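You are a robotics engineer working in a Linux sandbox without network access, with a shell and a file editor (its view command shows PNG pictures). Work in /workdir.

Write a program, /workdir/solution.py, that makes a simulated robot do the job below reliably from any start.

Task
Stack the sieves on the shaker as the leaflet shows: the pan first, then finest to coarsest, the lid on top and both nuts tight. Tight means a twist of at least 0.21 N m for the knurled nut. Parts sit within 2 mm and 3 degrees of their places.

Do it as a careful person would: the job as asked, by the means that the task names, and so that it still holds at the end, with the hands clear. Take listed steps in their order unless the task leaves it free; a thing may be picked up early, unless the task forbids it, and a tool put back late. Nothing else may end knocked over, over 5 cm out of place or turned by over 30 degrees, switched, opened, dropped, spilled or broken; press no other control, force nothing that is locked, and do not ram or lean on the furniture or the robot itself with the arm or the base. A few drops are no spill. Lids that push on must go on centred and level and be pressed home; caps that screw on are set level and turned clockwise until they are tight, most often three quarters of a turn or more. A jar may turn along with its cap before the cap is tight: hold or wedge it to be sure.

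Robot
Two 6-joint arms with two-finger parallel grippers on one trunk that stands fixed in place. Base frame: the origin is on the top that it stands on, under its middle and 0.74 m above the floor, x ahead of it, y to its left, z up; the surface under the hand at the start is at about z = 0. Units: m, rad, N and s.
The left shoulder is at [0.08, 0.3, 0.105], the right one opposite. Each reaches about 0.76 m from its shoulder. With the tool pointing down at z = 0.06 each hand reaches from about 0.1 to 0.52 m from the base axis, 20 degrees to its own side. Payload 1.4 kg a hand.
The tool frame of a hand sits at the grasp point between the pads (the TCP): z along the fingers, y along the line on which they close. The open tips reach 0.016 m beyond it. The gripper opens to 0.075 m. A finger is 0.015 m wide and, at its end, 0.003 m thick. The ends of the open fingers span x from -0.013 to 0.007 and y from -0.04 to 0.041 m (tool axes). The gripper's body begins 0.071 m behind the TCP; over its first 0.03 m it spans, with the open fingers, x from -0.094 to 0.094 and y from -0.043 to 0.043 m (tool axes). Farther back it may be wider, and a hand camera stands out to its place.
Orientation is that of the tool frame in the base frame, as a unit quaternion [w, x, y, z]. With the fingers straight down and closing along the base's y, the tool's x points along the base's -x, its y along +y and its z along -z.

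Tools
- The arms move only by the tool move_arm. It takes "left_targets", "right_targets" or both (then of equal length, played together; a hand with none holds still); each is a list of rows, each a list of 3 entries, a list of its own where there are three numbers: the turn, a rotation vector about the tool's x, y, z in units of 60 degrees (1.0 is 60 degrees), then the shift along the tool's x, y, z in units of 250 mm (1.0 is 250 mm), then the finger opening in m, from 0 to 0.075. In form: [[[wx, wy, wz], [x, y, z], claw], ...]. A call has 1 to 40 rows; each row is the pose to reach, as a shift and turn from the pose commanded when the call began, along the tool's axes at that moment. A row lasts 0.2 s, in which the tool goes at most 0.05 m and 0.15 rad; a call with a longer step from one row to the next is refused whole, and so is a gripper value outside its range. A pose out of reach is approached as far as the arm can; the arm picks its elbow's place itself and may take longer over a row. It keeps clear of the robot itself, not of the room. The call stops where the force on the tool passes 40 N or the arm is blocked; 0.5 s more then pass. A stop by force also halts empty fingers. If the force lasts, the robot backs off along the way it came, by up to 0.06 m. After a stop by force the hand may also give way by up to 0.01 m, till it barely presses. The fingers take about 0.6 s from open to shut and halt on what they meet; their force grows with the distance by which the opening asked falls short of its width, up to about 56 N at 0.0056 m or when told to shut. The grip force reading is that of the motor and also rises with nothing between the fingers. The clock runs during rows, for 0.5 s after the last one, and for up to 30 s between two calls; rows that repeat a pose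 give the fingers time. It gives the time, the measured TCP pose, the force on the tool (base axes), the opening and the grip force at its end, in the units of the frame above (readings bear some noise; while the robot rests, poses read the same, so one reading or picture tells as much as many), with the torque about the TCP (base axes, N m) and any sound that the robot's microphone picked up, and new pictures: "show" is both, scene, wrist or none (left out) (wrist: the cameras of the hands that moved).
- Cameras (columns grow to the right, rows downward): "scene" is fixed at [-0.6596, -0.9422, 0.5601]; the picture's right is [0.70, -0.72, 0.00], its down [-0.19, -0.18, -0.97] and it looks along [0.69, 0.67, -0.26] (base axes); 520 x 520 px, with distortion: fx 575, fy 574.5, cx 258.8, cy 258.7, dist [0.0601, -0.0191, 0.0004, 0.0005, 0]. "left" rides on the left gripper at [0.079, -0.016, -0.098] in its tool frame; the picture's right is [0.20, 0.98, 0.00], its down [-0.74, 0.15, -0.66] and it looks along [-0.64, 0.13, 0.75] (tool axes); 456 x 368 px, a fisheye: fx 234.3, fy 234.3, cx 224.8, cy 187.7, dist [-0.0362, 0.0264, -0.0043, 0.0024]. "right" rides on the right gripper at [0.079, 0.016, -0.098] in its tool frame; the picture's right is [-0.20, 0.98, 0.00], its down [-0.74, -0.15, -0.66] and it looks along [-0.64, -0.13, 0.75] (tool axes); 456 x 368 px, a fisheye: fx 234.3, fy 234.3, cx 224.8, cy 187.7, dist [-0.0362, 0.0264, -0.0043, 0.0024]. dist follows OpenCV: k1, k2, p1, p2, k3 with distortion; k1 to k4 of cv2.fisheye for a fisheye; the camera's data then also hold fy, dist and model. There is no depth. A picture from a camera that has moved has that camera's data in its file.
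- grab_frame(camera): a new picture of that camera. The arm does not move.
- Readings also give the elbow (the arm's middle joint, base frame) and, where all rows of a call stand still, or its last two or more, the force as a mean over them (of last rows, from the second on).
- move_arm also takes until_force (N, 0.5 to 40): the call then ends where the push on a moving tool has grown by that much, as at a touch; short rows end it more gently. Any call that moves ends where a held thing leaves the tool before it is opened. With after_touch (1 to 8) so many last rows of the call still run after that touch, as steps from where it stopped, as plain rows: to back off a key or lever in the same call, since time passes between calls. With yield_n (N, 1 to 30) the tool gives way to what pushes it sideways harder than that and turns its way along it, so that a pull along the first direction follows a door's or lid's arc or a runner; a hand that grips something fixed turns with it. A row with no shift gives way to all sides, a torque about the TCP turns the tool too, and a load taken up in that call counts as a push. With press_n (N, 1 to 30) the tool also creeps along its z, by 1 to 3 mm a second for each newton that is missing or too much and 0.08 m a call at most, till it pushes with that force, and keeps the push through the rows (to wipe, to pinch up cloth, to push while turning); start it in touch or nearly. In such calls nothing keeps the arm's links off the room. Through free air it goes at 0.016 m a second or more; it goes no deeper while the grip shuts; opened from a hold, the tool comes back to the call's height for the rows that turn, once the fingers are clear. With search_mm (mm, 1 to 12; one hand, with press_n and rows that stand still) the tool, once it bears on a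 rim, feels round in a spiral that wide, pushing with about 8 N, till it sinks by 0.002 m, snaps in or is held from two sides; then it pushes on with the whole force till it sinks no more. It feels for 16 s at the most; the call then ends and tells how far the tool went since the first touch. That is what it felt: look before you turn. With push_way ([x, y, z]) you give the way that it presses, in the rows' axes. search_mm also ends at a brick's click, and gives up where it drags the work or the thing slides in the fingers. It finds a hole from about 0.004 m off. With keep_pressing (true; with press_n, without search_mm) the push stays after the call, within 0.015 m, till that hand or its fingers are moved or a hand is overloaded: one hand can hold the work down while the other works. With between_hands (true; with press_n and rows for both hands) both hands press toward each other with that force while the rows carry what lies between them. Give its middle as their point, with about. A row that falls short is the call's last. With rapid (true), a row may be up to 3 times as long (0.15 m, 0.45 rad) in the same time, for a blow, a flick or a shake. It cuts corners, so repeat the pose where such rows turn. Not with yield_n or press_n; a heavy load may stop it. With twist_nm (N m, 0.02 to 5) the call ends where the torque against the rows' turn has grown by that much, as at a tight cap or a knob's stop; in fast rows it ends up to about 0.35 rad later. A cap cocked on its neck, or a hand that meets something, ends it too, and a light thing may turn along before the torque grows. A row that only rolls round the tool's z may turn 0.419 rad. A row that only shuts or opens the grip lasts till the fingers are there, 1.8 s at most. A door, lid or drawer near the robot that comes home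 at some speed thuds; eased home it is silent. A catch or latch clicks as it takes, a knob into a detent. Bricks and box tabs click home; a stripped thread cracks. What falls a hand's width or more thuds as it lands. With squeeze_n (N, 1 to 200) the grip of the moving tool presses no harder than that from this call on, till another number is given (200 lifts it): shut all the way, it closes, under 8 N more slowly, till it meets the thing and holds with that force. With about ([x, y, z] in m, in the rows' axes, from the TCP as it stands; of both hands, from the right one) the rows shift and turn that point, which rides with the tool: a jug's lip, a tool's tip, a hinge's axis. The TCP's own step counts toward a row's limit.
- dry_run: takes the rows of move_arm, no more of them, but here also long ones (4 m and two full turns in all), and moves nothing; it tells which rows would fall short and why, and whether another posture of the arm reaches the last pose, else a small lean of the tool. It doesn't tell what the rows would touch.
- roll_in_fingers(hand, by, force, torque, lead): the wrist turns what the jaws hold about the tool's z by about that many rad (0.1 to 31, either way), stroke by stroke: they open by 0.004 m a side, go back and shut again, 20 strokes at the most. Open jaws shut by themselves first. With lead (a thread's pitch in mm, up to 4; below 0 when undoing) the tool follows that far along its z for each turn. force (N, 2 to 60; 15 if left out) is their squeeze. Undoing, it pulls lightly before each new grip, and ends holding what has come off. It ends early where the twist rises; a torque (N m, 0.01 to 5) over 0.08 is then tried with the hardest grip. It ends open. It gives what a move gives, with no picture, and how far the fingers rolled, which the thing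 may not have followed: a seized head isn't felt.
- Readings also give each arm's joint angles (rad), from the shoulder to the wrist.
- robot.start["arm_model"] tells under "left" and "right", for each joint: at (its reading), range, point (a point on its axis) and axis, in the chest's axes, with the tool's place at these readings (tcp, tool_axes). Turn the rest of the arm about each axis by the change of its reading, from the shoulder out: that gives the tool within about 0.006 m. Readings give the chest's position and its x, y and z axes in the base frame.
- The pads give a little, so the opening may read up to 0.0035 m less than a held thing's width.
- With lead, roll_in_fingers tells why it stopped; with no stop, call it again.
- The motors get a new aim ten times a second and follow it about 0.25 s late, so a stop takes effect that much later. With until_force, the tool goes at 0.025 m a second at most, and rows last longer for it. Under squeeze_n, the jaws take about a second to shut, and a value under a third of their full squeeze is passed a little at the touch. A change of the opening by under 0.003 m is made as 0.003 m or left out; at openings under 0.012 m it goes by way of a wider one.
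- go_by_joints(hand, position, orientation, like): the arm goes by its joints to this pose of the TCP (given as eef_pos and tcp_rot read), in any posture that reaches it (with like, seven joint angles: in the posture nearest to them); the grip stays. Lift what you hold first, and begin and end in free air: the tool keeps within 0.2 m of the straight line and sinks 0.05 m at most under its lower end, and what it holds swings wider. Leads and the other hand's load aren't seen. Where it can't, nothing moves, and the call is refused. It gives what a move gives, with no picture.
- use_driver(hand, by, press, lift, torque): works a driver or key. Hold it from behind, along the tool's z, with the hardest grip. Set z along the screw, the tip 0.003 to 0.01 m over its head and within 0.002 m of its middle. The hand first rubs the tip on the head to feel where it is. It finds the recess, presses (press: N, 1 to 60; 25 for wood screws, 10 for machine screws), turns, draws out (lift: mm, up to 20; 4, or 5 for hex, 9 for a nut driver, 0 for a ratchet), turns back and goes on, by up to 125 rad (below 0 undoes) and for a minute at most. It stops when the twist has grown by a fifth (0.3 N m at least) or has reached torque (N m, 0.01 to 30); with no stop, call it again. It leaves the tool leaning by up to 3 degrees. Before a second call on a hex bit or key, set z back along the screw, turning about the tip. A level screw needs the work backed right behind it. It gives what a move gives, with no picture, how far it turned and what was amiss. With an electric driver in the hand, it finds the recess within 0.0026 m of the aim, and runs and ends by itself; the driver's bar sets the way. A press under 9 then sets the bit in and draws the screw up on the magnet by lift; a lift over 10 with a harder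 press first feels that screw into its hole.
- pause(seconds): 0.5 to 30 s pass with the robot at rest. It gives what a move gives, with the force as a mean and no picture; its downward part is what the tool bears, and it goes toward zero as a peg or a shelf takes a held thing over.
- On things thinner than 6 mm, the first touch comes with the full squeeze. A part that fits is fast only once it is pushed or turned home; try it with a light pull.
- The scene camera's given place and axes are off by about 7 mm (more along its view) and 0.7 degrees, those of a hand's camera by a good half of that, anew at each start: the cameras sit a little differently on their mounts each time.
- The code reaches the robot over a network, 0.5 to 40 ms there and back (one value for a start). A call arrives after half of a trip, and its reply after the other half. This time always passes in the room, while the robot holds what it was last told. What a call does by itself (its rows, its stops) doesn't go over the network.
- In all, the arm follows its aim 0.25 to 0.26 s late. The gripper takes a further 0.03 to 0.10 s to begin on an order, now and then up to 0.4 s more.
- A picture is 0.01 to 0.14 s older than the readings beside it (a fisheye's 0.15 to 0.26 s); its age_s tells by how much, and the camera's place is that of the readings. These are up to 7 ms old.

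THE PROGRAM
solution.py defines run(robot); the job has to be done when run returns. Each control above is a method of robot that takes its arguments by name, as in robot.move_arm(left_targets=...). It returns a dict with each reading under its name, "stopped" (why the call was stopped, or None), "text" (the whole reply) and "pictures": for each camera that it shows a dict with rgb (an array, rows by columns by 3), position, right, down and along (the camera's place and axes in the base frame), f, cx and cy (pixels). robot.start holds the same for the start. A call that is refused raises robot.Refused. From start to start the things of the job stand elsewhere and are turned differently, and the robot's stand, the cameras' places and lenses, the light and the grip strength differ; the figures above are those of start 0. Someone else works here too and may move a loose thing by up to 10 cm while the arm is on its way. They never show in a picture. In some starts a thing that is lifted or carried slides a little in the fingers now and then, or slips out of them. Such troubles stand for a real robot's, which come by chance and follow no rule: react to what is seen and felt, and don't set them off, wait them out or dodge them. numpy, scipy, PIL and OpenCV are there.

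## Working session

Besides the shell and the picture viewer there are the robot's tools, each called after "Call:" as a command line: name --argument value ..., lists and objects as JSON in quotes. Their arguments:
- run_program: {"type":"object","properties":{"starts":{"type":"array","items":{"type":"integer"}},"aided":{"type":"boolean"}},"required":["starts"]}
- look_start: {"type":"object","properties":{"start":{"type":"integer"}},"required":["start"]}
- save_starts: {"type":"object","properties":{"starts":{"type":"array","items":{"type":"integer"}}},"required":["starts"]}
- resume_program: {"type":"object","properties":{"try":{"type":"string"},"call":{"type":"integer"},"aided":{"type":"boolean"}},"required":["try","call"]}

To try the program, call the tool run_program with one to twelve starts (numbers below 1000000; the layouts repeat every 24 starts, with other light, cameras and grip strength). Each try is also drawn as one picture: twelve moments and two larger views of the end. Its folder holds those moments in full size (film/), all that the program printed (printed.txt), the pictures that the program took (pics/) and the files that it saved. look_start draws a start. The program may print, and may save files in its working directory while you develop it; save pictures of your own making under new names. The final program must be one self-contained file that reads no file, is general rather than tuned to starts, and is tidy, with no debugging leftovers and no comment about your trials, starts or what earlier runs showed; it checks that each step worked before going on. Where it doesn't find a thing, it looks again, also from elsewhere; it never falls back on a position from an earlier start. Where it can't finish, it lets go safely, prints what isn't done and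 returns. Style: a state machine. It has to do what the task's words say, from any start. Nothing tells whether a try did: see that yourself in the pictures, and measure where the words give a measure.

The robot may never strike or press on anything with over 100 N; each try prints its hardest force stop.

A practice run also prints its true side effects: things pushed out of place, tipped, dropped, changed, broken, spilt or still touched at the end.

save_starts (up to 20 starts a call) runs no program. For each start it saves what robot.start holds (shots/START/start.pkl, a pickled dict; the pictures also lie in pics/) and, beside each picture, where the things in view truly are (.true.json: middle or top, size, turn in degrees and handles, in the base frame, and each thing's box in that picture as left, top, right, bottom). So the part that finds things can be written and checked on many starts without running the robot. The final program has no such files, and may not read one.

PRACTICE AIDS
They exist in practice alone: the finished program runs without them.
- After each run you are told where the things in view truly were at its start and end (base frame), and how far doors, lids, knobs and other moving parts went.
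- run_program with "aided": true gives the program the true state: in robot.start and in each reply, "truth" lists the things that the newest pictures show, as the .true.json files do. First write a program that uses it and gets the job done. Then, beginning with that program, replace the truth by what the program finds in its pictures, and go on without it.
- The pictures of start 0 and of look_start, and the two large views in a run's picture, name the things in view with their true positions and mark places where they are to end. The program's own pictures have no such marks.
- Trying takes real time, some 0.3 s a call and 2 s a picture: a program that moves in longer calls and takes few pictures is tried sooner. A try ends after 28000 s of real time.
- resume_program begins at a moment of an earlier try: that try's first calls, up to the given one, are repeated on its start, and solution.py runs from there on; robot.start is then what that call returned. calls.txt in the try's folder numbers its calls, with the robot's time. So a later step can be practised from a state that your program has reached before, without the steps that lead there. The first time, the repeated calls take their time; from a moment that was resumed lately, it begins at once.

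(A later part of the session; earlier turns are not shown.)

```bash
cd /workdir; cat dev/src/40_space.py dev/src/60_plans.py
```

```text
# ------------------------------------------------------------------ keeping clear

FINGER_BALLS = np.array(  # x, y from the pad, z, radius
    [(x, 0.001, 0.012, 0.004) for x in (-0.009, 0.003)]
    + [(x, 0.002, 0.001, 0.006) for x in (-0.013, 0.002)]
    + [(x, 0.004, -0.014, 0.008) for x in (-0.022, -0.011, 0.001)]
    + [(x, 0.008, -0.032, 0.011) for x in (-0.040, -0.021, -0.002)]
    + [(x, 0.012, -0.055, 0.014) for x in (-0.070, -0.048, -0.026, -0.005)])
BODY_BALLS = np.array(
    [(x, y, -0.081, 0.017) for x in (-0.078, -0.054, -0.030, -0.006) for y in (-0.028, 0, 0.028)]
    + [(-0.044, 0, z, 0.04) for z in (-0.11, -0.14, -0.17)]
    + [(x, 0, -0.105 - (0.08 - x) * 0.3, 0.012) for x in (0.01, 0.03, 0.05)])
LINK_BALLS = (np.array([(0, 0, z, 0.04) for z in np.linspace(0.05, UPPER_ARM, 5)]),
              np.array([(x, 0, FOREARM[1], 0.037) for x in np.linspace(0, FOREARM[0], 6)]),
              np.array([(0, 0, -0.037, 0.04), (0.045, 0, -0.06, 0.038), (0.076, 0, -WRIST_DROP, 0.035)]))
# Upright cylinders (x, y, radius, bottom, top) round the mast and the arms' bases: as they are, and as the robot shuns them.
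BODY = [(-0.01, 0, 0.06, 0, 1)] + [(0.06, y * sign, 0.045, 0, top) for sign in (1, -1)
                                   for y, top in ((0.3, 0.14), (0.24, 0.005), (0.36, 0.005))]
SHUNNED = [(0.011, 0, 0.04, 0, 0.085)] + [(0.06, y * sign, radius, 0, top) for sign in (1, -1)
                                          for y, radius, top in ((0.3, 0.072, 0.112), (0.216, 0.042, 0.055), (0.384, 0.042, 0.055))]


def post_gap(posts, points):
    """The distance of points from the nearest of some upright cylinders."""
    x, y, z = np.moveaxis(points.astype(np.float32), -1, 0)
    near = np.full_like(x, 9)
    for px, py, radius, bottom, top in np.float32(posts):
        aside, above = np.hypot(x - px, y - py) - radius, np.maximum(z - top, bottom - z)
        inside = np.minimum(np.maximum(aside, above), 0)
        near = np.minimum(near, np.hypot(np.maximum(aside, 0), np.maximum(above, 0)) + inside)
    return near


def hand_balls(side, opening):
    finger = FINGER_BALLS + [0, opening / 2, 0, 0]
    camera = [*camera_mount(side)[:3, 3] + [0.002, 0, -0.003], 0.019]
    return np.vstack([finger, finger * [1, -1, 1, 1], BODY_BALLS, camera])


def arm_balls(side, q):
    """A coarse cover of a whole arm in the base frame."""
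    sets = LINK_BALLS + (np.array([(-0.02, 0, -0.03, 0.06), (-0.02, 0, -0.11, 0.08), (0.08, 0, -0.1, 0.03)]),)
    return np.vstack([np.c_[carry(frame, balls[:, :3]), balls[:, 3]] for frame, balls in zip(link_frames(side, q), sets)])


def part_balls(name):
    if name in NUTS:
        return np.array([[0, 0, 0.009, 0.014]])
    angles = np.arange(24) * np.pi / 12
    levels = (0.008,) if name == 'lid' else (0.008, 0.026)
    balls = [(0.045 * np.cos(a), 0.045 * np.sin(a), z, 0.008) for a in angles for z in levels]
    if name == 'lid':
        balls += [(x, 0, 0.014, 0.013) for x in (-ROD_Y, ROD_Y)]
    return np.array(balls)


class Space:
    """What one arm has to keep clear of, given the poses of the things and the other arm's joints."""

    def __init__(self, world, side, poses, other_joints=None, floor=0.04):
        self.world, self.side = world, side
        self.floor = floor  # things may have been moved, so the arms travel above them all
        self.shaker = poses.get('shaker')
        self.posts = list(BODY)
        for name, pose in poses.items():
            for x, y, radius, bottom, top in solids(name):
                foot = carry(pose, [(x, y, 0)])[0]
                slant = radius * np.sin(lean_of(pose))
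                self.posts.append((foot[0], foot[1], radius, foot[2] + bottom - slant, foot[2] + top + slant))
        joints = world.joints[other(side)] if other_joints is None else other_joints
        self.other = arm_balls(other(side), joints) + [0, 0, 0, 0.02]
        # Nothing is known of the room beyond the parts, so the arm stays inside a fence round them.
        self.fence_rows = np.linspace(-0.8, 0.8, 81)
        self.fence_x = np.max([np.full(81, 0.51)] + [x + 0.085 - (np.abs(self.fence_rows - y) - 0.1).clip(0)
                                                     for x, y in world.sites], 0)
        self.fence_y = 0.5 if self.shaker is None else max(self.shaker[1, 3] + 0.66, 0.45)

    def gap(self, centres, radii):
        """Least clearance of balls (..., n, 3) from the surroundings."""
        x, y, z = np.moveaxis(centres.astype(np.float32), -1, 0)
        ahead = np.interp(y, self.fence_rows, self.fence_x) + 0.35 * z - x
        near = np.min([self.fence_y - y, 0.94 * ahead, z - self.floor, post_gap(self.posts, centres)], 0)
        if self.shaker is not None:
            local = carry(inverse(self.shaker), centres)
            for half_x, half_y, top in ((PLATE_X, PLATE_Y, PLATE_TOP), (0.069, 0.096, 0.03)):
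                out = np.stack([np.abs(local[..., 0]) - half_x, np.abs(local[..., 1]) - half_y, z - top], -1)
                near = np.minimum(near, length(np.maximum(out, 0)) + np.minimum(out.max(-1), 0))
        for bx, by, bz, radius in self.other:
            near = np.minimum(near, np.sqrt((x - bx) ** 2 + (y - by) ** 2 + (z - bz) ** 2) - radius)
        return (near - radii).min(-1)

    def clearance(self, tools, opening, load=None):
        """Least clearance at each tool pose; -1 where the arm cannot take it. load is (name, pose in the tool)."""
        q = self.world.joints_for(self.side, tools)
        able = joint_room(q) > 0.04
        result = np.full(len(tools), -1.0)
        if not able.any():
            return result
        frames = link_frames(self.side, q[able])
        links = [carry(frame, balls[:, :3]) for frame, balls in zip(frames, LINK_BALLS)]
        balls = hand_balls(self.side, opening)
        body = (post_gap(SHUNNED, carry(frames[-1], balls[:, :3])) - balls[:, 3]).min(1)
        table = (carry(tools[able], balls[:, :3])[..., 2] - balls[:, 3] + 0.008)[:, balls[:, 2] < -0.05].min(1)
        if load is not None:
            held = part_balls(load[0])
            balls = np.vstack([balls, np.c_[carry(load[1], held[:, :3]), held[:, 3]]])
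        own = (length(carry(frames[-1], balls[:, :3])[:, :, None] - links[0][:, None]) - balls[:, 3, None]).min((1, 2)) - 0.046
        radii = np.concatenate([balls[:, 3], LINK_BALLS[1][:, 3], LINK_BALLS[2][:, 3]])
        room = self.gap(np.concatenate([carry(tools[able], balls[:, :3])] + links[1:], 1), radii)
        result[able] = np.min([body, table, own, room], 0)
        return result

    def route(self, start, goal, opening, load=None):
        """Stances on a short way from start to goal with as much clearance as can be had, or None."""
        rng = np.random.default_rng(0)
        ends = np.array([start, goal])
        ends_free = self.clearance(stance_pose(ends), opening, load)

        def advance(origin, aim):
            """The farthest stance on the straight way to the aim that can be got to; near the ends less room will do."""
            stances = np.linspace(origin, aim, int(stride(origin, aim) / 0.008) + 2)
            need = np.minimum((ends_free.clip(0) - 0.002 + 0.2 * stride(stances[:, None], ends)).min(1), margin)
            if ends_free[0] < 0:
                need[stride(stances, start) < 0.03] = ends_free[0] - 0.002
            blocked = np.flatnonzero(self.clearance(stance_pose(stances[1:]), opening, load) < need[1:])
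            return aim if not len(blocked) else stances[blocked[0] - 1] if blocked[0] > 1 else origin

        def grow(tree, aim):
            branch = min(tree, key=lambda stances: stride(stances[-1], aim))
            tree.append(branch + [advance(branch[-1], aim)])
            return tree[-1][-1]

        for margin in (0.025, 0.014, 0.005):
            if advance(start, goal) is goal:
                return ends
            trees = [[start]], [[goal]]
            for round_ in range(300):
                aim = start + rng.uniform(-0.2, 1.2, 5).clip(0, 1) * (goal - start)
                aim += rng.normal(0, (0.08, 0.08, 0.06, 0.35, 0.06 if load else 0.2)) * min(0.4 + round_ / 60, 1.6)
                tip = grow(trees[round_ % 2], aim)
                if grow(trees[1 - round_ % 2], tip) is tip:
                    return shortened(trees[0][-1] + trees[1][-1][::-1], lambda a, b: advance(a, b) is b)
        return None


def stride(first, second):
    """The distance between stances."""
    return length((first - second) * (1, 1, 1, 0.12, 0.15))


def shortened(stances, is_free):
    """A route with its corners cut, first from the one end and then from the other."""
    for _ in range(2):
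        points = [stances[0]] + [point for a, b in zip(stances, stances[1:]) for point in np.linspace(a, b, 5)[1:]]
        stances, here = points[:1], 0
        while here < len(points) - 1:
            here = next(k for k in range(len(points) - 1, here, -1) if k == here + 1 or is_free(points[here], points[k]))
            stances.append(points[here])
        stances.reverse()
    return np.array(stances)


# ------------------------------------------------------------------ how to hold a part

HEADINGS = np.arange(72) * np.pi / 36 - np.pi
LIFT = 0.07  # height over its grasp from which a part on the table is approached, and to which it is raised
HOVER = 0.006  # height over the mouth of its seat at which a part is lined up
ROOMY, CRAMPED = 0.55, 0.25  # ease of a plan that is taken at once, and of one that is not taken at all
# The tilts of the fingers as they take an overturned nut and as they put it down; the best pair comes first.
TIPS = ((0.8, -0.6), (-0.6, 0.8), (0.8, -0.3), (-0.3, 0.8), (0.5, 0.5), (0.25, 0.25), (0, 0))


@dataclass
class Handling:
    tilts: tuple  # of the fingers; the best comes first
    walls: tuple  # on which side of the part's middle the fingers may close
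    opening: float  # of the fingers as they come down
    release: float  # of the fingers as they leave
    width: float  # what the fingers read with the part between them
    squeeze: float
    weight: float
    entry: float  # height over its seat at which the part begins to be guided
    front: float  # how far in front of its seat the straight way in begins


RING_HANDLING = Handling((0.62, 0.78, 0.47, 0.3, 0.1, -0.2), (1, -1), 0.028, 0.018, 0.0026, 200, 1.6, 0.007, 0.07)
LID_HANDLING = Handling((0.72, 0.84, 0.6, 0.45, 0.2, -0.1), (0,), 0.045, 0.045, 0.0251, 200, 3.1, 0.038, 0.05)
NUT_HANDLING = Handling((0.6, 0.7, 0.47, 0.3, 0.1, -0.2), (0,), 0.048, 0.045, 0.027, 30, 0.5, 0.0145, 0.03)


def handling(name):
    return NUT_HANDLING if name in NUTS else LID_HANDLING if name == 'lid' else RING_HANDLING


def grasp_pose(name, tilt, wall):
    """The tool in the frame of a part, at heading 0: rings are held by the wall, the lid by its knob."""
    if name in RINGS:
        return stance_pose([-0.002 - 0.003 * tilt, wall * 0.050, 0.0305, 0, tilt])
    height, pad = (0.028, (0, 0, 0.008)) if name == 'lid' else (0.0115, (0.001, 0, 0.010))
    return stance_pose([0, 0, height, 0, tilt]) @ shift(-np.array(pad))


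def grip_frame(name, pose):
    """The pose for which a part is grasped: an overturned nut is taken as if an upright one stood there."""
    if not is_overturned(name, pose):
        return pose
    x, y, z = middle_of(pose)
    return shift([x, y, max(z, lowest(name, pose) + 0.0095) - 0.0115])


def holding(pose, heading, grasp):
    """The tool pose(s) for a grasp of a part at this pose."""
    return pose @ turn(Z, heading - yaw_of(pose)) @ grasp


def seat_in_shaker(name, rod=0):
    if name in RINGS:
        return rise(PAN_SEAT + RING_PITCH * RINGS.index(name))
    return rise(LID_SEAT) @ turn(Z, np.pi / 2) if name == 'lid' else shift([0, rod * ROD_Y, THREAD_START])


def way_in(name):
    """Offsets from its seat, in the shaker's axes, through which a part comes in."""
    how = handling(name)
    return np.array([(-how.front, 0, how.entry + 0.021), (0, 0, how.entry + 0.021), (0, 0, how.entry + HOVER)])


def way_up(pose):
    """Offsets through which a part is approached and raised, on the table or on top of something."""
    return np.outer((0, 0.03, LIFT) if pose[2, 3] < 0.02 else (0.012, 0.025, 0.04), pose[:3, Z])


@dataclass
class Plan:
    name: str
    pose: np.ndarray  # of the part when the plan was made
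    side: str
    grasp: np.ndarray
    heading: float  # of the hand as it takes the part
    place_heading: float
    ease: float  # 1 with ample clearance and room in the joints, 0 with none
    rod: int = 0  # the rod that a nut goes on
    spot: np.ndarray = None  # where on the table the part is put down on the way, to be taken anew
    place_tilt: float = None  # of the fingers as they put down a nut that they tip over


class Planner:
    """Weighs all grasps of one part; idle holds the joints of each arm while the other one works."""

    def __init__(self, world, name, idle, ignore=()):
        self.world, self.name, self.pose, self.how = world, name, world.pose(name), handling(name)
        self.things = world.standing([name, *ignore])
        self.grasps = [(side, tilt, wall) for side in SIDES for tilt in self.how.tilts for wall in self.how.walls]
        self.spaces = {side: Space(world, side, self.things, idle[other(side)], floor=-1) for side in SIDES}

    def ease(self, side, tools):
        """The least ease along ways of tool poses (way, step, 4, 4)."""
        room = joint_room(self.world.joints_for(side, tools)).min(1)
        ease = np.minimum(room / 0.3, 1)
        able = ease > 0.15
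        if able.any():
            clear = self.spaces[side].clearance(tools[able].reshape(-1, 4, 4), self.how.opening)
            ease[able] = np.minimum(ease[able], clear.reshape(able.sum(), -1).min(1) / 0.025)
        return ease

    def ease_round(self, side, grasp, pose, offsets):
        """The ease of a grasp at each heading, for a part at this pose."""
        return self.ease(side, shift(offsets) @ holding(pose, HEADINGS, grasp)[:, None])

    def rate(self, pose, offsets):
        return np.array([self.ease_round(side, grasp_pose(self.name, tilt, wall), pose, offsets) for side, tilt, wall in self.grasps])

    def rate_seat(self, rod):
        shaker = self.things['shaker']
        offsets = np.vstack([way_in(self.name), (0, 0, 0.014), (0, 0, 0.04)]) @ shaker[:3, :3].T
        return self.rate(shaker @ seat_in_shaker(self.name, rod), offsets)

    def pair(self, take, put):
        """For each turn of the part on the way: the best merit, its ease, and its grasp and heading."""
        count = len(HEADINGS)
        smooth_take, smooth_put = (sum(np.roll(ease.clip(0), k, 1) for k in range(-4, 5)) / 9 for ease in (take, put))
        turned = (np.arange(count)[:, None] + np.arange(count)) % count
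        ease = np.minimum(take[:, :, None], put[:, turned])
        odd_tilt = np.array([abs(tilt - self.how.tilts[0]) for _, tilt, _ in self.grasps])
        merit = ease + 0.15 * (smooth_take[:, :, None] + smooth_put[:, turned]) - 0.4 * odd_tilt[:, None, None]
        merit = np.where(ease > CRAMPED, merit, ease - 1).reshape(-1, count)
        best = merit.argmax(0)
        return merit[best, np.arange(count)], ease.reshape(-1, count)[best, np.arange(count)], *np.divmod(best, count)

    def plan(self, pairing, turn_by, **where):
        _, ease, grasp, heading = (column[turn_by] for column in pairing)
        side, tilt, wall = self.grasps[grasp]
        return Plan(self.name, self.pose, side, grasp_pose(self.name, tilt, wall), HEADINGS[heading],
                    HEADINGS[(heading + turn_by) % len(HEADINGS)], ease, **where)

    def free_spots(self, near):
        """Bare places in the middle of the table, nearest first."""
        spots = grid(np.arange(0.14, 0.43, 0.04), np.arange(-0.48, 0.49, 0.04))
        spots = spots[np.abs(spots[:, 1] - self.things['shaker'][1, 3]) < 0.45]
        radius = ROD_Y + BUSH_R if self.name == 'lid' else footprint(self.name)
        space = Space(self.world, 'left', self.things, floor=-1)
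        space.other = []
        spots = spots[space.gap(np.c_[spots, np.full(len(spots), 0.02)][:, None], radius) > 0.03]
        return spots[np.argsort(length(spots - near))]

    def best(self, rods=(0,)):
        """The best way to get the part to its seat, or else to a spot from where it can get there; None if there is none."""
        if is_overturned(self.name, self.pose):
            return self.tipping()
        pose, shaker, count = self.pose, self.things['shaker'], len(HEADINGS)
        left_to_turn = wrap(yaw_of(shaker @ seat_in_shaker('lid')) - yaw_of(pose) - (HEADINGS + np.pi), np.pi)
        wrong_turn = 9 * (np.abs(left_to_turn) > np.pi / count) * (self.name == 'lid')
        take, seats, plans = self.rate(pose, way_up(pose)), {rod: self.rate_seat(rod) for rod in rods}, []
        for rod, seat in seats.items():
            pairing = self.pair(take, seat)
            turn_by = (pairing[0] - wrong_turn).argmax()
            plans.append((pairing[0][turn_by] + 0.25, self.plan(pairing, turn_by, rod=rod)))
        middle = (pose[:2, 3] + shaker[:2, 3]) / 2
        for spot in self.free_spots(middle)[:40] if max(plan.ease for _, plan in plans) < ROOMY else ():
            there = shift([*spot, 0])
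            rating = self.rate(there, way_up(there))
            first, second = self.pair(take, rating), self.pair(rating, np.max(list(seats.values()), 0))
            merit = np.minimum(first[0][:, None], second[0]) - wrong_turn[(np.arange(count)[:, None] + np.arange(count)) % count]
            turn_by, then_by = np.unravel_index((merit + 0.01 * (first[0][:, None] + second[0])).argmax(), merit.shape)
            plan = self.plan(first, turn_by, spot=spot)
            plan.ease = min(plan.ease, second[1][then_by])
            plans.append((merit[turn_by, then_by], plan))
            if plan.ease > 0.8:
                break
        plan = max(plans, key=lambda entry: entry[0])[1]
        return plan if plan.ease > CRAMPED else None

    def roomy_place(self, side, grasps, least):
        """The nearest bare spot, with a heading, at which a hand has room for all these grasps; None if there is none."""
        for spot in self.free_spots(self.pose[:2, 3]):
            there = shift([*spot, 0])
            ease = np.min([self.ease_round(side, grasp, there, way_up(there)) for grasp in grasps], 0)
            if ease.max() > least:
                return spot, HEADINGS[(ease - 0.1 * np.abs(HEADINGS - bearing(side, spot))).argmax()]
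        return None

    def aside(self, held):
        """A plan to put down the part that is held by another plan; None if there is no room."""
        place = self.roomy_place(held.side, [held.grasp], ROOMY)
        return place and replace(held, spot=place[0], place_heading=place[1])

    def tipping(self):
        """A plan that tips an overturned nut from its head onto its rim, or from there onto its foot; None if there is none.

        Where the hand has no room for that, the nut is only brought to a place where it has.
        """
        frame, axis = grip_frame(self.name, self.pose), self.pose[:3, Z]
        places = {side: self.roomy_place(side, [grasp_pose(self.name, tilt, 0) for tilt in TIPS[0]], 0.42) for side in SIDES}
        for take_tilt, place_tilt in TIPS:
            grasp, plans = grasp_pose(self.name, take_tilt, 0), []
            tools = holding(frame, HEADINGS, grasp)
            lean = np.arccos((grasp_pose(self.name, place_tilt, 0) @ inverse(tools))[:, Z, :3] @ axis)
            helps = (lean < 0.55) | (np.abs(lean - 1.6) < 0.2) | (take_tilt == place_tilt)
            askew = np.abs(tools[:, :3, Y] @ axis)
            for side in filter(places.get, SIDES):
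                ease = self.ease_round(side, grasp, frame, way_up(frame)) * helps * (askew < 0.1)
                best, (spot, place_heading) = (ease - 2 * askew * (ease > 0)
                                               - 0.1 * np.abs(HEADINGS - bearing(side, frame[:2, 3]))).argmax(), places[side]
                plans.append(Plan(self.name, self.pose, side, grasp, HEADINGS[best], place_heading, ease[best], 0, spot, place_tilt))
            if any(plan.ease > CRAMPED for plan in plans):
                return max(plans, key=lambda plan: plan.ease)
        return None

    def strokes(self):
        """The longest clockwise stroke with which a hand can turn a nut on its rod; None if there is none."""
        rating = self.rate(self.pose, np.outer((-0.006, 0.03), UP))
        odd_tilt = np.array([abs(tilt - self.how.tilts[0]) for _, tilt, _ in self.grasps])
        for steps in range(18, 5, -2):
            ease = np.min([np.roll(rating, k, 1) for k in range(steps + 1)], 0)
            smooth = np.mean([np.roll(ease.clip(0), k, 1) for k in range(-3, 4)], 0)
            merit = np.where(ease > 0.5, ease + smooth - 0.4 * odd_tilt[:, None], -1)
            grasp, first = np.unravel_index(merit.argmax(), merit.shape)
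            if merit[grasp, first] > 0:
                side, tilt, _ = self.grasps[grasp]
                return Plan(self.name, self.pose, side, stance_pose([0, 0, 0.011, 0, tilt]) @ shift([0.001, 0, -0.008]),
                            HEADINGS[first], HEADINGS[first] - steps * np.pi / 36, ease[grasp, first])
        return None
```

```bash
cd /workdir; cat dev/src/45_eyes.py
```

```text
# ------------------------------------------------------------------ finding and following the things

TABLE_COLOUR = np.array([180.0, 155.0, 125.0])
GREY = np.array([0.13, 0.14])  # red minus green and green minus blue of a grey thing, as shares of its brightness
BAND_HUE = {'blue sieve': -2.06, 'green sieve': 2.55, 'yellow sieve': 1.32, 'red sieve': 0.0}
KINDS = {'shaker': ['shaker'], 'lid': ['lid'], 'ring': RINGS + UNNAMED, NUTS[0]: NUTS}
# How far the pose of a thing may be from a guess at it: if it stands on the table, if it is a fallen nut, or another fallen part.
STANDING, ROLLED, TUMBLED = (0.03, 0.03, 0.0003, 0.003, 0.003, 0.1), (0.03, 0.03, 0.0005, 0.05, 0.05, 0.2), (0.03, 0.03, 0.02, 0.1, 0.1, 0.1)
CIRCLE = turn(Z, np.arange(48) * np.pi / 24)[:, :3, 0]


def footprint(name):
    return {'lid': LID_R, 'shaker': 0.068}.get(name, NUT_R if name in NUTS else RING_R)


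def stack_top(name):
    """The height at which a part would rest on the stack."""
    return LID_SEAT + LID_TOP if name in NUTS else LID_SEAT if name == 'lid' else PAN_SEAT + RING_PITCH * RINGS.index(name)


def middle_of(pose):
    """A point on a part's axis that is near the middle of a nut's knurl."""
    return carry(pose, [0.0115 * UP])[..., 0, :]


def is_overturned(name, pose):
    return name in NUTS and lean_of(pose) > 0.4


def attitudes(name, most_lean):
    """The poses in which a fallen part may lie with its lowest point at height 0."""
    leans, step = ((0, 0.73, np.pi / 2, np.pi), 0.4) if name in NUTS else (np.arange(5) * 0.22, 0.22)
    poses = [turn(Z, way) @ turn(Y, lean) for lean in leans if lean <= most_lean
             for way in np.linspace(0, 2 * np.pi, int(2 * np.pi * np.sin(lean) / step) + 1, endpoint=False)]
    return [rise(-lowest(name, pose)) @ pose for pose in poses]


def sure_score(name):
    """The score of a fit above which a fallen part surely lies as it was fitted."""
    return 0.85 if name in NUTS else 0.62 if name == 'pan' else 0.7


@dataclass
class Guess:
    score: float
    pose: np.ndarray
    rest: np.ndarray  # the same attitude and height over the origin
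    blur: float  # at which it was scored


def best_apart(guesses, apart, most):
    """The best of the guesses that differ in their place or in the way that their axis points."""
    best = []
    for guess in sorted(guesses, key=lambda entry: -entry.score):
        if all(length(guess.pose[:2, 3] - kept.pose[:2, 3]) > apart or length(guess.pose[:3, Z] - kept.pose[:3, Z]) > 0.35
               for kept in best):
            best.append(guess)
        if len(best) == most:
            break
    return best


def best_yaw(view, into, name, guess):
    """The guessed pose, turned so that the ears of the lid or the corners of the shaker fit."""
    if name not in ('lid', 'shaker'):
        return guess.pose
    tries = []
    for yaw in np.arange(-1.57, 1.57, 0.07) if name == 'lid' else np.arange(-0.3, 0.31, 0.03):
        poses = shift(grid((-0.003, 0, 0.003), (-0.003, 0, 0.003), (0,))) @ guess.pose @ turn(Z, yaw)
        scores = view.match(thing_edges(name, inverse(into @ poses[4])[:3, 3]), into @ poses, guess.blur)
        tries.append((scores.max(), poses[scores.argmax()]))
    return max(tries, key=lambda entry: entry[0])[1]


def is_brass(colours):
    return (colours[..., 1] > 0.16) & (colours[..., 1] < 0.5) & (colours[..., 2] > 0.32) & (colours[..., 0] > 50)


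def white_balance(picture):
    """Gains that give the table its usual colour."""
    pixels = picture['rgb'][:len(picture['rgb']) // 2].reshape(-1, 3).astype(float)
    red, green, blue = pixels.T
    table = pixels[(red > green) & (green > blue) & (blue < 0.9 * red) & (blue > 0.5 * red) & (red > 60)]
    return TABLE_COLOUR / np.median(table, 0) if len(table) > 2000 else np.ones(3)


def levelling_blur(picture):
    """The blur that makes a camera's pictures as soft as those of any other, judged by its strongest edges."""
    grey = picture['rgb'].astype(np.float32).mean(2)
    inside = length(grid(*map(np.arange, grey.shape)) - (picture['cy'], picture['cx'])).reshape(grey.shape) < 0.95 * picture['f']
    fine, coarse = (np.hypot(*np.gradient(cv2.GaussianBlur(grey, (0, 0), blur))) for blur in (0.6, 2.5))
    strong = inside & (coarse > np.percentile(coarse[inside], 98.5))
    ratio = np.median(cv2.dilate(fine, np.ones((3, 3)))[strong] / coarse[strong]) ** 2
    return np.sqrt(np.clip(0.52 - (6.58 - 0.69 * ratio) / (ratio - 1), 0.35 ** 2, 0.72 ** 2))


def ring_name(view, name, pose):
    """Which ring this is, by the colour of its wall; None if that does not show clearly."""
    eye = inverse(pose)[:3, 3]
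    angle, height = grid(np.arctan2(eye[1], eye[0]) + np.linspace(-0.8, 0.8, 33), np.linspace(0.014, 0.028, 5)).T
    wall = view.colours_on(name, pose, np.c_[RING_R * np.cos(angle), RING_R * np.sin(angle), height])
    around = view.colours_on(name, pose, 0.085 * CIRCLE)
    pixels_high = view.focal[0] * 0.024 * (length(eye[:2]) - RING_R) / length(eye - 0.02 * UP) ** 2
    if len(wall) < 60 or len(around) < 10 or pixels_high < 2.5:
        return None
    tint = wall[:, 1:] - GREY
    tint = np.median(tint[np.argsort(-length(tint))[:len(tint) // 3]], 0)
    for candidate, hue in BAND_HUE.items():
        if length(tint) > 0.25 and abs(wrap(np.arctan2(tint[1], tint[0]) - hue)) < 0.3:
            return candidate
    if length(tint) < 0.15 and pixels_high > 5:
        shade, warmth = np.percentile(wall[:, 0], 25) / np.percentile(around[:, 0], 70), np.median(wall[:, 2])
        if shade > 0.6 and warmth > 0.17:
            return 'pan'
        if shade < 0.56 and warmth < 0.155:
            return 'black sieve'
    return None


def is_convincing(view, name, fit):
    if fit is None or fit.score < (0.57 if name in NUTS else 0.7 if name == 'pan' else 0.62) or fit.surprise > 20:
        return False
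    if view.share(name, fit.pose) < (0.3 if name == 'shaker' else 0.5):
        return False
    if name not in NUTS:
        return True
    body, around = view.colours(carry(fit.pose, 0.009 * CIRCLE + 0.013 * UP)), view.colours(fit.middle + 0.028 * CIRCLE)
    return is_brass(body).mean() > (0.2 if fit.score > 0.72 else 0.7) and (np.abs(around[:, 2] - 0.2) < 0.08).mean() > 0.5


class Eyes:
    """Looks with the hand cameras and keeps the world up to date."""

    def __init__(self, robot, world):
        self.robot, self.world = robot, world
        pictures = robot.start['pictures']
        self.levels = {side: (white_balance(pictures[side]), levelling_blur(pictures[side])) for side in SIDES}
        self.mounted = set()  # the cameras whose place on the hand has been measured
        self.lost = set(PARTS + UNNAMED + ['shaker'])  # the things whose place is not known now
        self.fixed = {'shaker'}  # the things that nobody moves
        self.fallen = {}  # the parts that may lie anyhow: where they fell

    def give_up_on(self, name):
        """A part may have fallen or been knocked over. The nuts cannot be told apart."""
        self.lost.add(name)
        self.fallen[name] = self.world.pose(name)[:2, 3]
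        self.world.forget(name)
        for twin in set(NUTS) - self.fixed if name in NUTS else ():
            self.fallen.setdefault(twin, self.fallen[name])

    def look(self, side, gap, wanted=(), picture=None):
        """Follow the things in view and search for those that are gone or wanted; returns the fits by name."""
        world = self.world
        view = View(picture or self.robot.grab_frame(camera=side)['pictures'][side], *self.levels[side])
        if side not in self.mounted and gap > 0.07:
            self.find_fingers(view, side, gap)
        held = [name for name, holder in world.holder.items() if holder[0] == side]
        view.mask_hand(world.mount(side), gap + 0.005 * (gap > 0.01 and bool(held)))
        balls = arm_balls(other(side), world.joints[other(side)])
        view.mask_balls(carry(inverse(world.camera(side)), balls[:, :3]), balls[:, 3])
        lost_before, fits = set(self.lost), {}
        poses = self.place_blockers(view, side)
        telling = {name: view.share(name, pose) ** 2 * footprint(name) / length(pose[:3, 3]) for name, pose in poses.items()}
        for name in sorted(poses, key=lambda n: (n not in held, -telling[n])):
            self.follow(view, side, name, fits)
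        sought = (self.lost - lost_before) | (self.lost & set(wanted))
        for name in sorted(self.fallen):
            if name in sought or name in fits and fits[name].score < sure_score(name):
                self.search_fallen(view, side, name, fits)
        for kind, names in KINDS.items():
            if sought & self.lost & set(names):
                self.search(view, side, kind, fits)
        self.name_rings(view, side, fits)
        return fits

    def place_blockers(self, view, side):
        into = inverse(self.world.camera(side))
        view.blockers = {name: into @ self.world.pose(name) for name in sorted(self.world.known - self.lost)}
        return view.blockers

    def is_loose(self, name):
        return name not in self.fixed and name not in self.world.holder

    def seen_from(self, side, name):
        return lambda state: inverse(self.world.camera(side, state)) @ self.world.pose(name, state)

    def take_in(self, name, pose_at, fit):
        """Pass a fit on to the filter; the smaller a thing is, the less its size in the picture tells of its distance."""
        distance, depth_share = length(fit.middle), 0.04 if name in NUTS else 0.006 if name == 'fingers' else 0.003
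        lever = np.eye(6)
        lever[:3, 3:] = np.cross(np.eye(3), fit.pose[:3, 3] - fit.middle).T
        floor = np.diag([(0.0001 + 0.0005 * distance) ** 2] * 3 + [0.005 ** 2] * 3)
        floor[:3, :3] += depth_share ** 2 * np.outer(fit.middle, fit.middle)
        self.world.observe(pose_at, fit.pose, np.linalg.solve(np.eye(6) + fit.weight @ lever @ floor @ lever.T, fit.weight))

    def find_fingers(self, view, side, gap):
        def pose_at(state):
            return inverse(self.world.mount(side, state))

        fit = view.fit('fingers', *self.world.expect(pose_at), finger_edges(gap))
        if fit and fit.score > 0.75:
            self.take_in('fingers', pose_at, fit)
            self.mounted.add(side)

    def follow(self, view, side, name, fits):
        expected, cov = self.world.expect(self.seen_from(side, name))
        size = view.focal[0] * footprint(name) / length(expected[:3, 3])
        share = view.share(name, expected)
        if share < (0.3 if self.is_loose(name) else 0.15) or size < (6 if name in NUTS else 20):
            return
        fit = view.fit(name, expected, cov)
        if fit and fit.score > (0.4 if name in self.world.holder else 0.5) and fit.surprise < 30 and fit.extent > 30:
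            self.take_in(name, self.seen_from(side, name), fit)
            fits[name] = fit
        elif share > 0.55 and self.is_loose(name):
            self.lost.add(name)
        self.place_blockers(view, side)

    def is_free(self, places, kind):
        """Which places lie on the table, away from the robot and from the things whose place is known."""
        x, y = places.T
        free = (x > -0.02) & (x < 0.66) & (np.abs(y) < 0.8)
        taken = [(np.zeros(2), 0.05)] + [(arm_base(side)[:2], 0.045) for side in SIDES]
        taken += [(pose[:2, 3], footprint(name)) for name, pose in self.world.standing(self.lost).items()]
        for centre, radius in taken:
            free &= length(places - centre) > radius + footprint(kind) - 0.012
        return free

    def scan(self, view, side, kind, rest, is_possible):
        """Score a thing that lies in the pose rest, shifted to each possible place in view; returns the good guesses."""
        camera, cov = self.world.expect(lambda state: self.world.camera(side, state))
        into, eye = inverse(camera), camera[:3, 3]
        middle = carry(rest, [(PLATE_TOP if kind == 'shaker' else 0.028 if kind in ['ring'] + RINGS else 0.012) * UP])[0]
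        doubt = min(int(np.sqrt(cov[3, 3] + cov[4, 4]) / 0.022), 2) * (kind not in NUTS)
        guesses = []
        for step, blur, closest, farthest in ((4, 2.5, 0, 6 * footprint(kind)), (2, 1.3, 6 * footprint(kind), 0.6)):
            rays = view.all_rays[::step, ::step].reshape(-1, 3) @ camera[:3, :3].T
            reach = (middle[2] - eye[2]) / np.minimum(rays[:, 2], -1e-6)
            sight = (rays * reach[:, None])[(reach > closest) & (reach <= farthest)]
            sight = sight[is_possible(eye[:2] + sight[:, :2])]
            if kind in NUTS:
                sight = sight[is_brass(view.colours(sight @ camera[:3, :3]))]
            tiles = np.unique((sight[:, :2] / 0.07).round(), axis=0, return_inverse=True)[1].ravel()
            for tile in np.unique(tiles):
                edges = thing_edges(kind, carry(inverse(rest), [middle - sight[tiles == tile].mean(0)])[0])
                edges = edges[length(edges[:, 0, :2]) < 0.056] if kind == 'lid' else edges
                points = np.vstack([sight[tiles == tile] * (1 + 0.045 * k) for k in range(-doubt, doubt + 1)])
                poses = shift(eye + points - middle) @ rest
                scores = view.match(edges[::len(edges) // 50 + 1], into @ poses, blur)
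                guesses += [Guess(scores[k], poses[k], rest, blur) for k in np.argsort(-scores)[:12] if scores[k] > 0.3]
        return guesses

    def examine(self, view, side, name, guess, spread):
        """Fit a thing at a guess; returns the pose at which it would rest there, and the fit if that is convincing."""
        world, into = self.world, inverse(self.world.camera(side))
        start = best_yaw(view, into, name, guess)
        pose = rise(guess.rest[2, 3] - start[2, 3]) @ start
        expected, cov = world.expect(lambda state: inverse(world.camera(side, state)) @ pose)
        axes = np.kron(np.eye(2), into[:3, :3])
        cov += axes @ np.diag(np.square(spread)) @ axes.T
        fit = view.fit(name, into @ start, np.diag([(0.12 * footprint(name)) ** 2] * 3 + [max(0.015, spread[3]) ** 2] * 3))
        fit = fit and view.refine(name, fit.pose, expected, cov)
        return pose, fit if is_convincing(view, name, fit) else None

    def take_up(self, view, side, name, pose, spread, fit):
        self.world.put(name, pose, spread)
        self.take_in(name, self.seen_from(side, name), fit)
        self.world.sites.append(self.world.pose(name)[:2, 3])
        self.lost.discard(name)
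        self.place_blockers(view, side)
        return fit

    def search(self, view, side, kind, fits):
        """Take up the things of a kind that stand where nothing was known to be."""
        guesses = self.scan(view, side, kind, np.eye(4), lambda places: self.is_free(places, kind))
        for guess in best_apart(guesses, 0.8 * footprint(kind), {'ring': 9, 'shaker': 3, 'lid': 3}.get(kind, 6)):
            missing = [name for name in (UNNAMED if kind == 'ring' else KINDS[kind]) if name in self.lost]
            if not missing or not self.is_free(guess.pose[None, :2, 3], kind)[0]:
                continue
            pose, fit = self.examine(view, side, missing[0], guess, STANDING)
            if not fit and kind == 'ring' and 'pan' not in fits:
                pose, fit = self.examine(view, side, 'pan', guess, STANDING)
            if fit and self.is_free((self.world.camera(side) @ fit.pose)[None, :2, 3], kind)[0]:
                fits[missing[0]] = self.take_up(view, side, missing[0], pose, STANDING, fit)

    def landings(self, name):
        """Where a fallen part may lie: the height of what bears it, the centre and radius of the area, and its most lean."""
        shaker, fall = self.world.pose('shaker')[:2, 3], self.fallen[name]
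        if name in NUTS:
            return [(0, fall, 1, np.pi), (PLATE_TOP, shaker, 0.11, np.pi), (stack_top(name), shaker, 0.08, np.pi)]
        return [(0, fall, 0.17, 0), (0, fall, 0.15, 1), (RING_H - RING_SKIRT / 2, fall, 0.12, 0.5), (stack_top(name), shaker, 0.06, 0.5)]

    def merit_of_landing(self, view, side, name, fit):
        """The merit of a fit of a fallen part. With so many ways in which it may lie, only a good view of it counts."""
        pose, eye = self.world.camera(side) @ fit.pose, inverse(fit.pose)[:3, 3]
        others = np.array(list(self.world.standing(self.lost | {name}).values()))
        if length(middle_of(others) - middle_of(pose)).min() < 0.022:
            return 0
        if name in NUTS:
            return fit.merit - 1.5 * length(eye) ** 2 * is_overturned(name, pose)
        if view.share(name, fit.pose) < 0.7 or eye[2] < 0.3 * length(eye):
            return 0
        return fit.merit if name == 'lid' or ring_name(view, name, fit.pose) in (name, None) else 0

    def search_fallen(self, view, side, name, fits):
        """Take up a part that has fallen, whether it lies on the table, on another part or on the shaker."""
        spread = ROLLED if name in NUTS else TUMBLED
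        best, found = fits[name].score + 0.03 if name in fits else 0.55, None
        for floor, centre, radius, most_lean in self.landings(name):
            guesses = [guess for rest in attitudes(name, most_lean)
                       for guess in self.scan(view, side, name, rise(floor) @ rest, lambda at: length(at - centre) < radius)]
            for guess in best_apart(guesses, 0.5 * footprint(name), 12):
                pose, fit = self.examine(view, side, name, guess, spread)
                merit = self.merit_of_landing(view, side, name, fit) if fit else 0
                if merit > best:
                    best, found = merit, (pose, spread, fit)
            if best > sure_score(name) + 0.05:
                break
        if found:
            fits[name] = self.take_up(view, side, name, *found)

    def name_rings(self, view, side, fits):
        """Name the rings on the table by their colours; the newest sight of a ring counts."""
        for old in [name for name in fits if name in KINDS['ring'] and self.is_loose(name)]:
            new = ring_name(view, old, view.blockers[old])
            if new and new not in fits and self.is_loose(new):
                self.world.rename(old, new)
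                self.lost = self.lost - {new} | {old}
                fits[new] = fits.pop(old)
                self.place_blockers(view, side)
        for name in self.lost & set(UNNAMED):
            self.world.forget(name)
```

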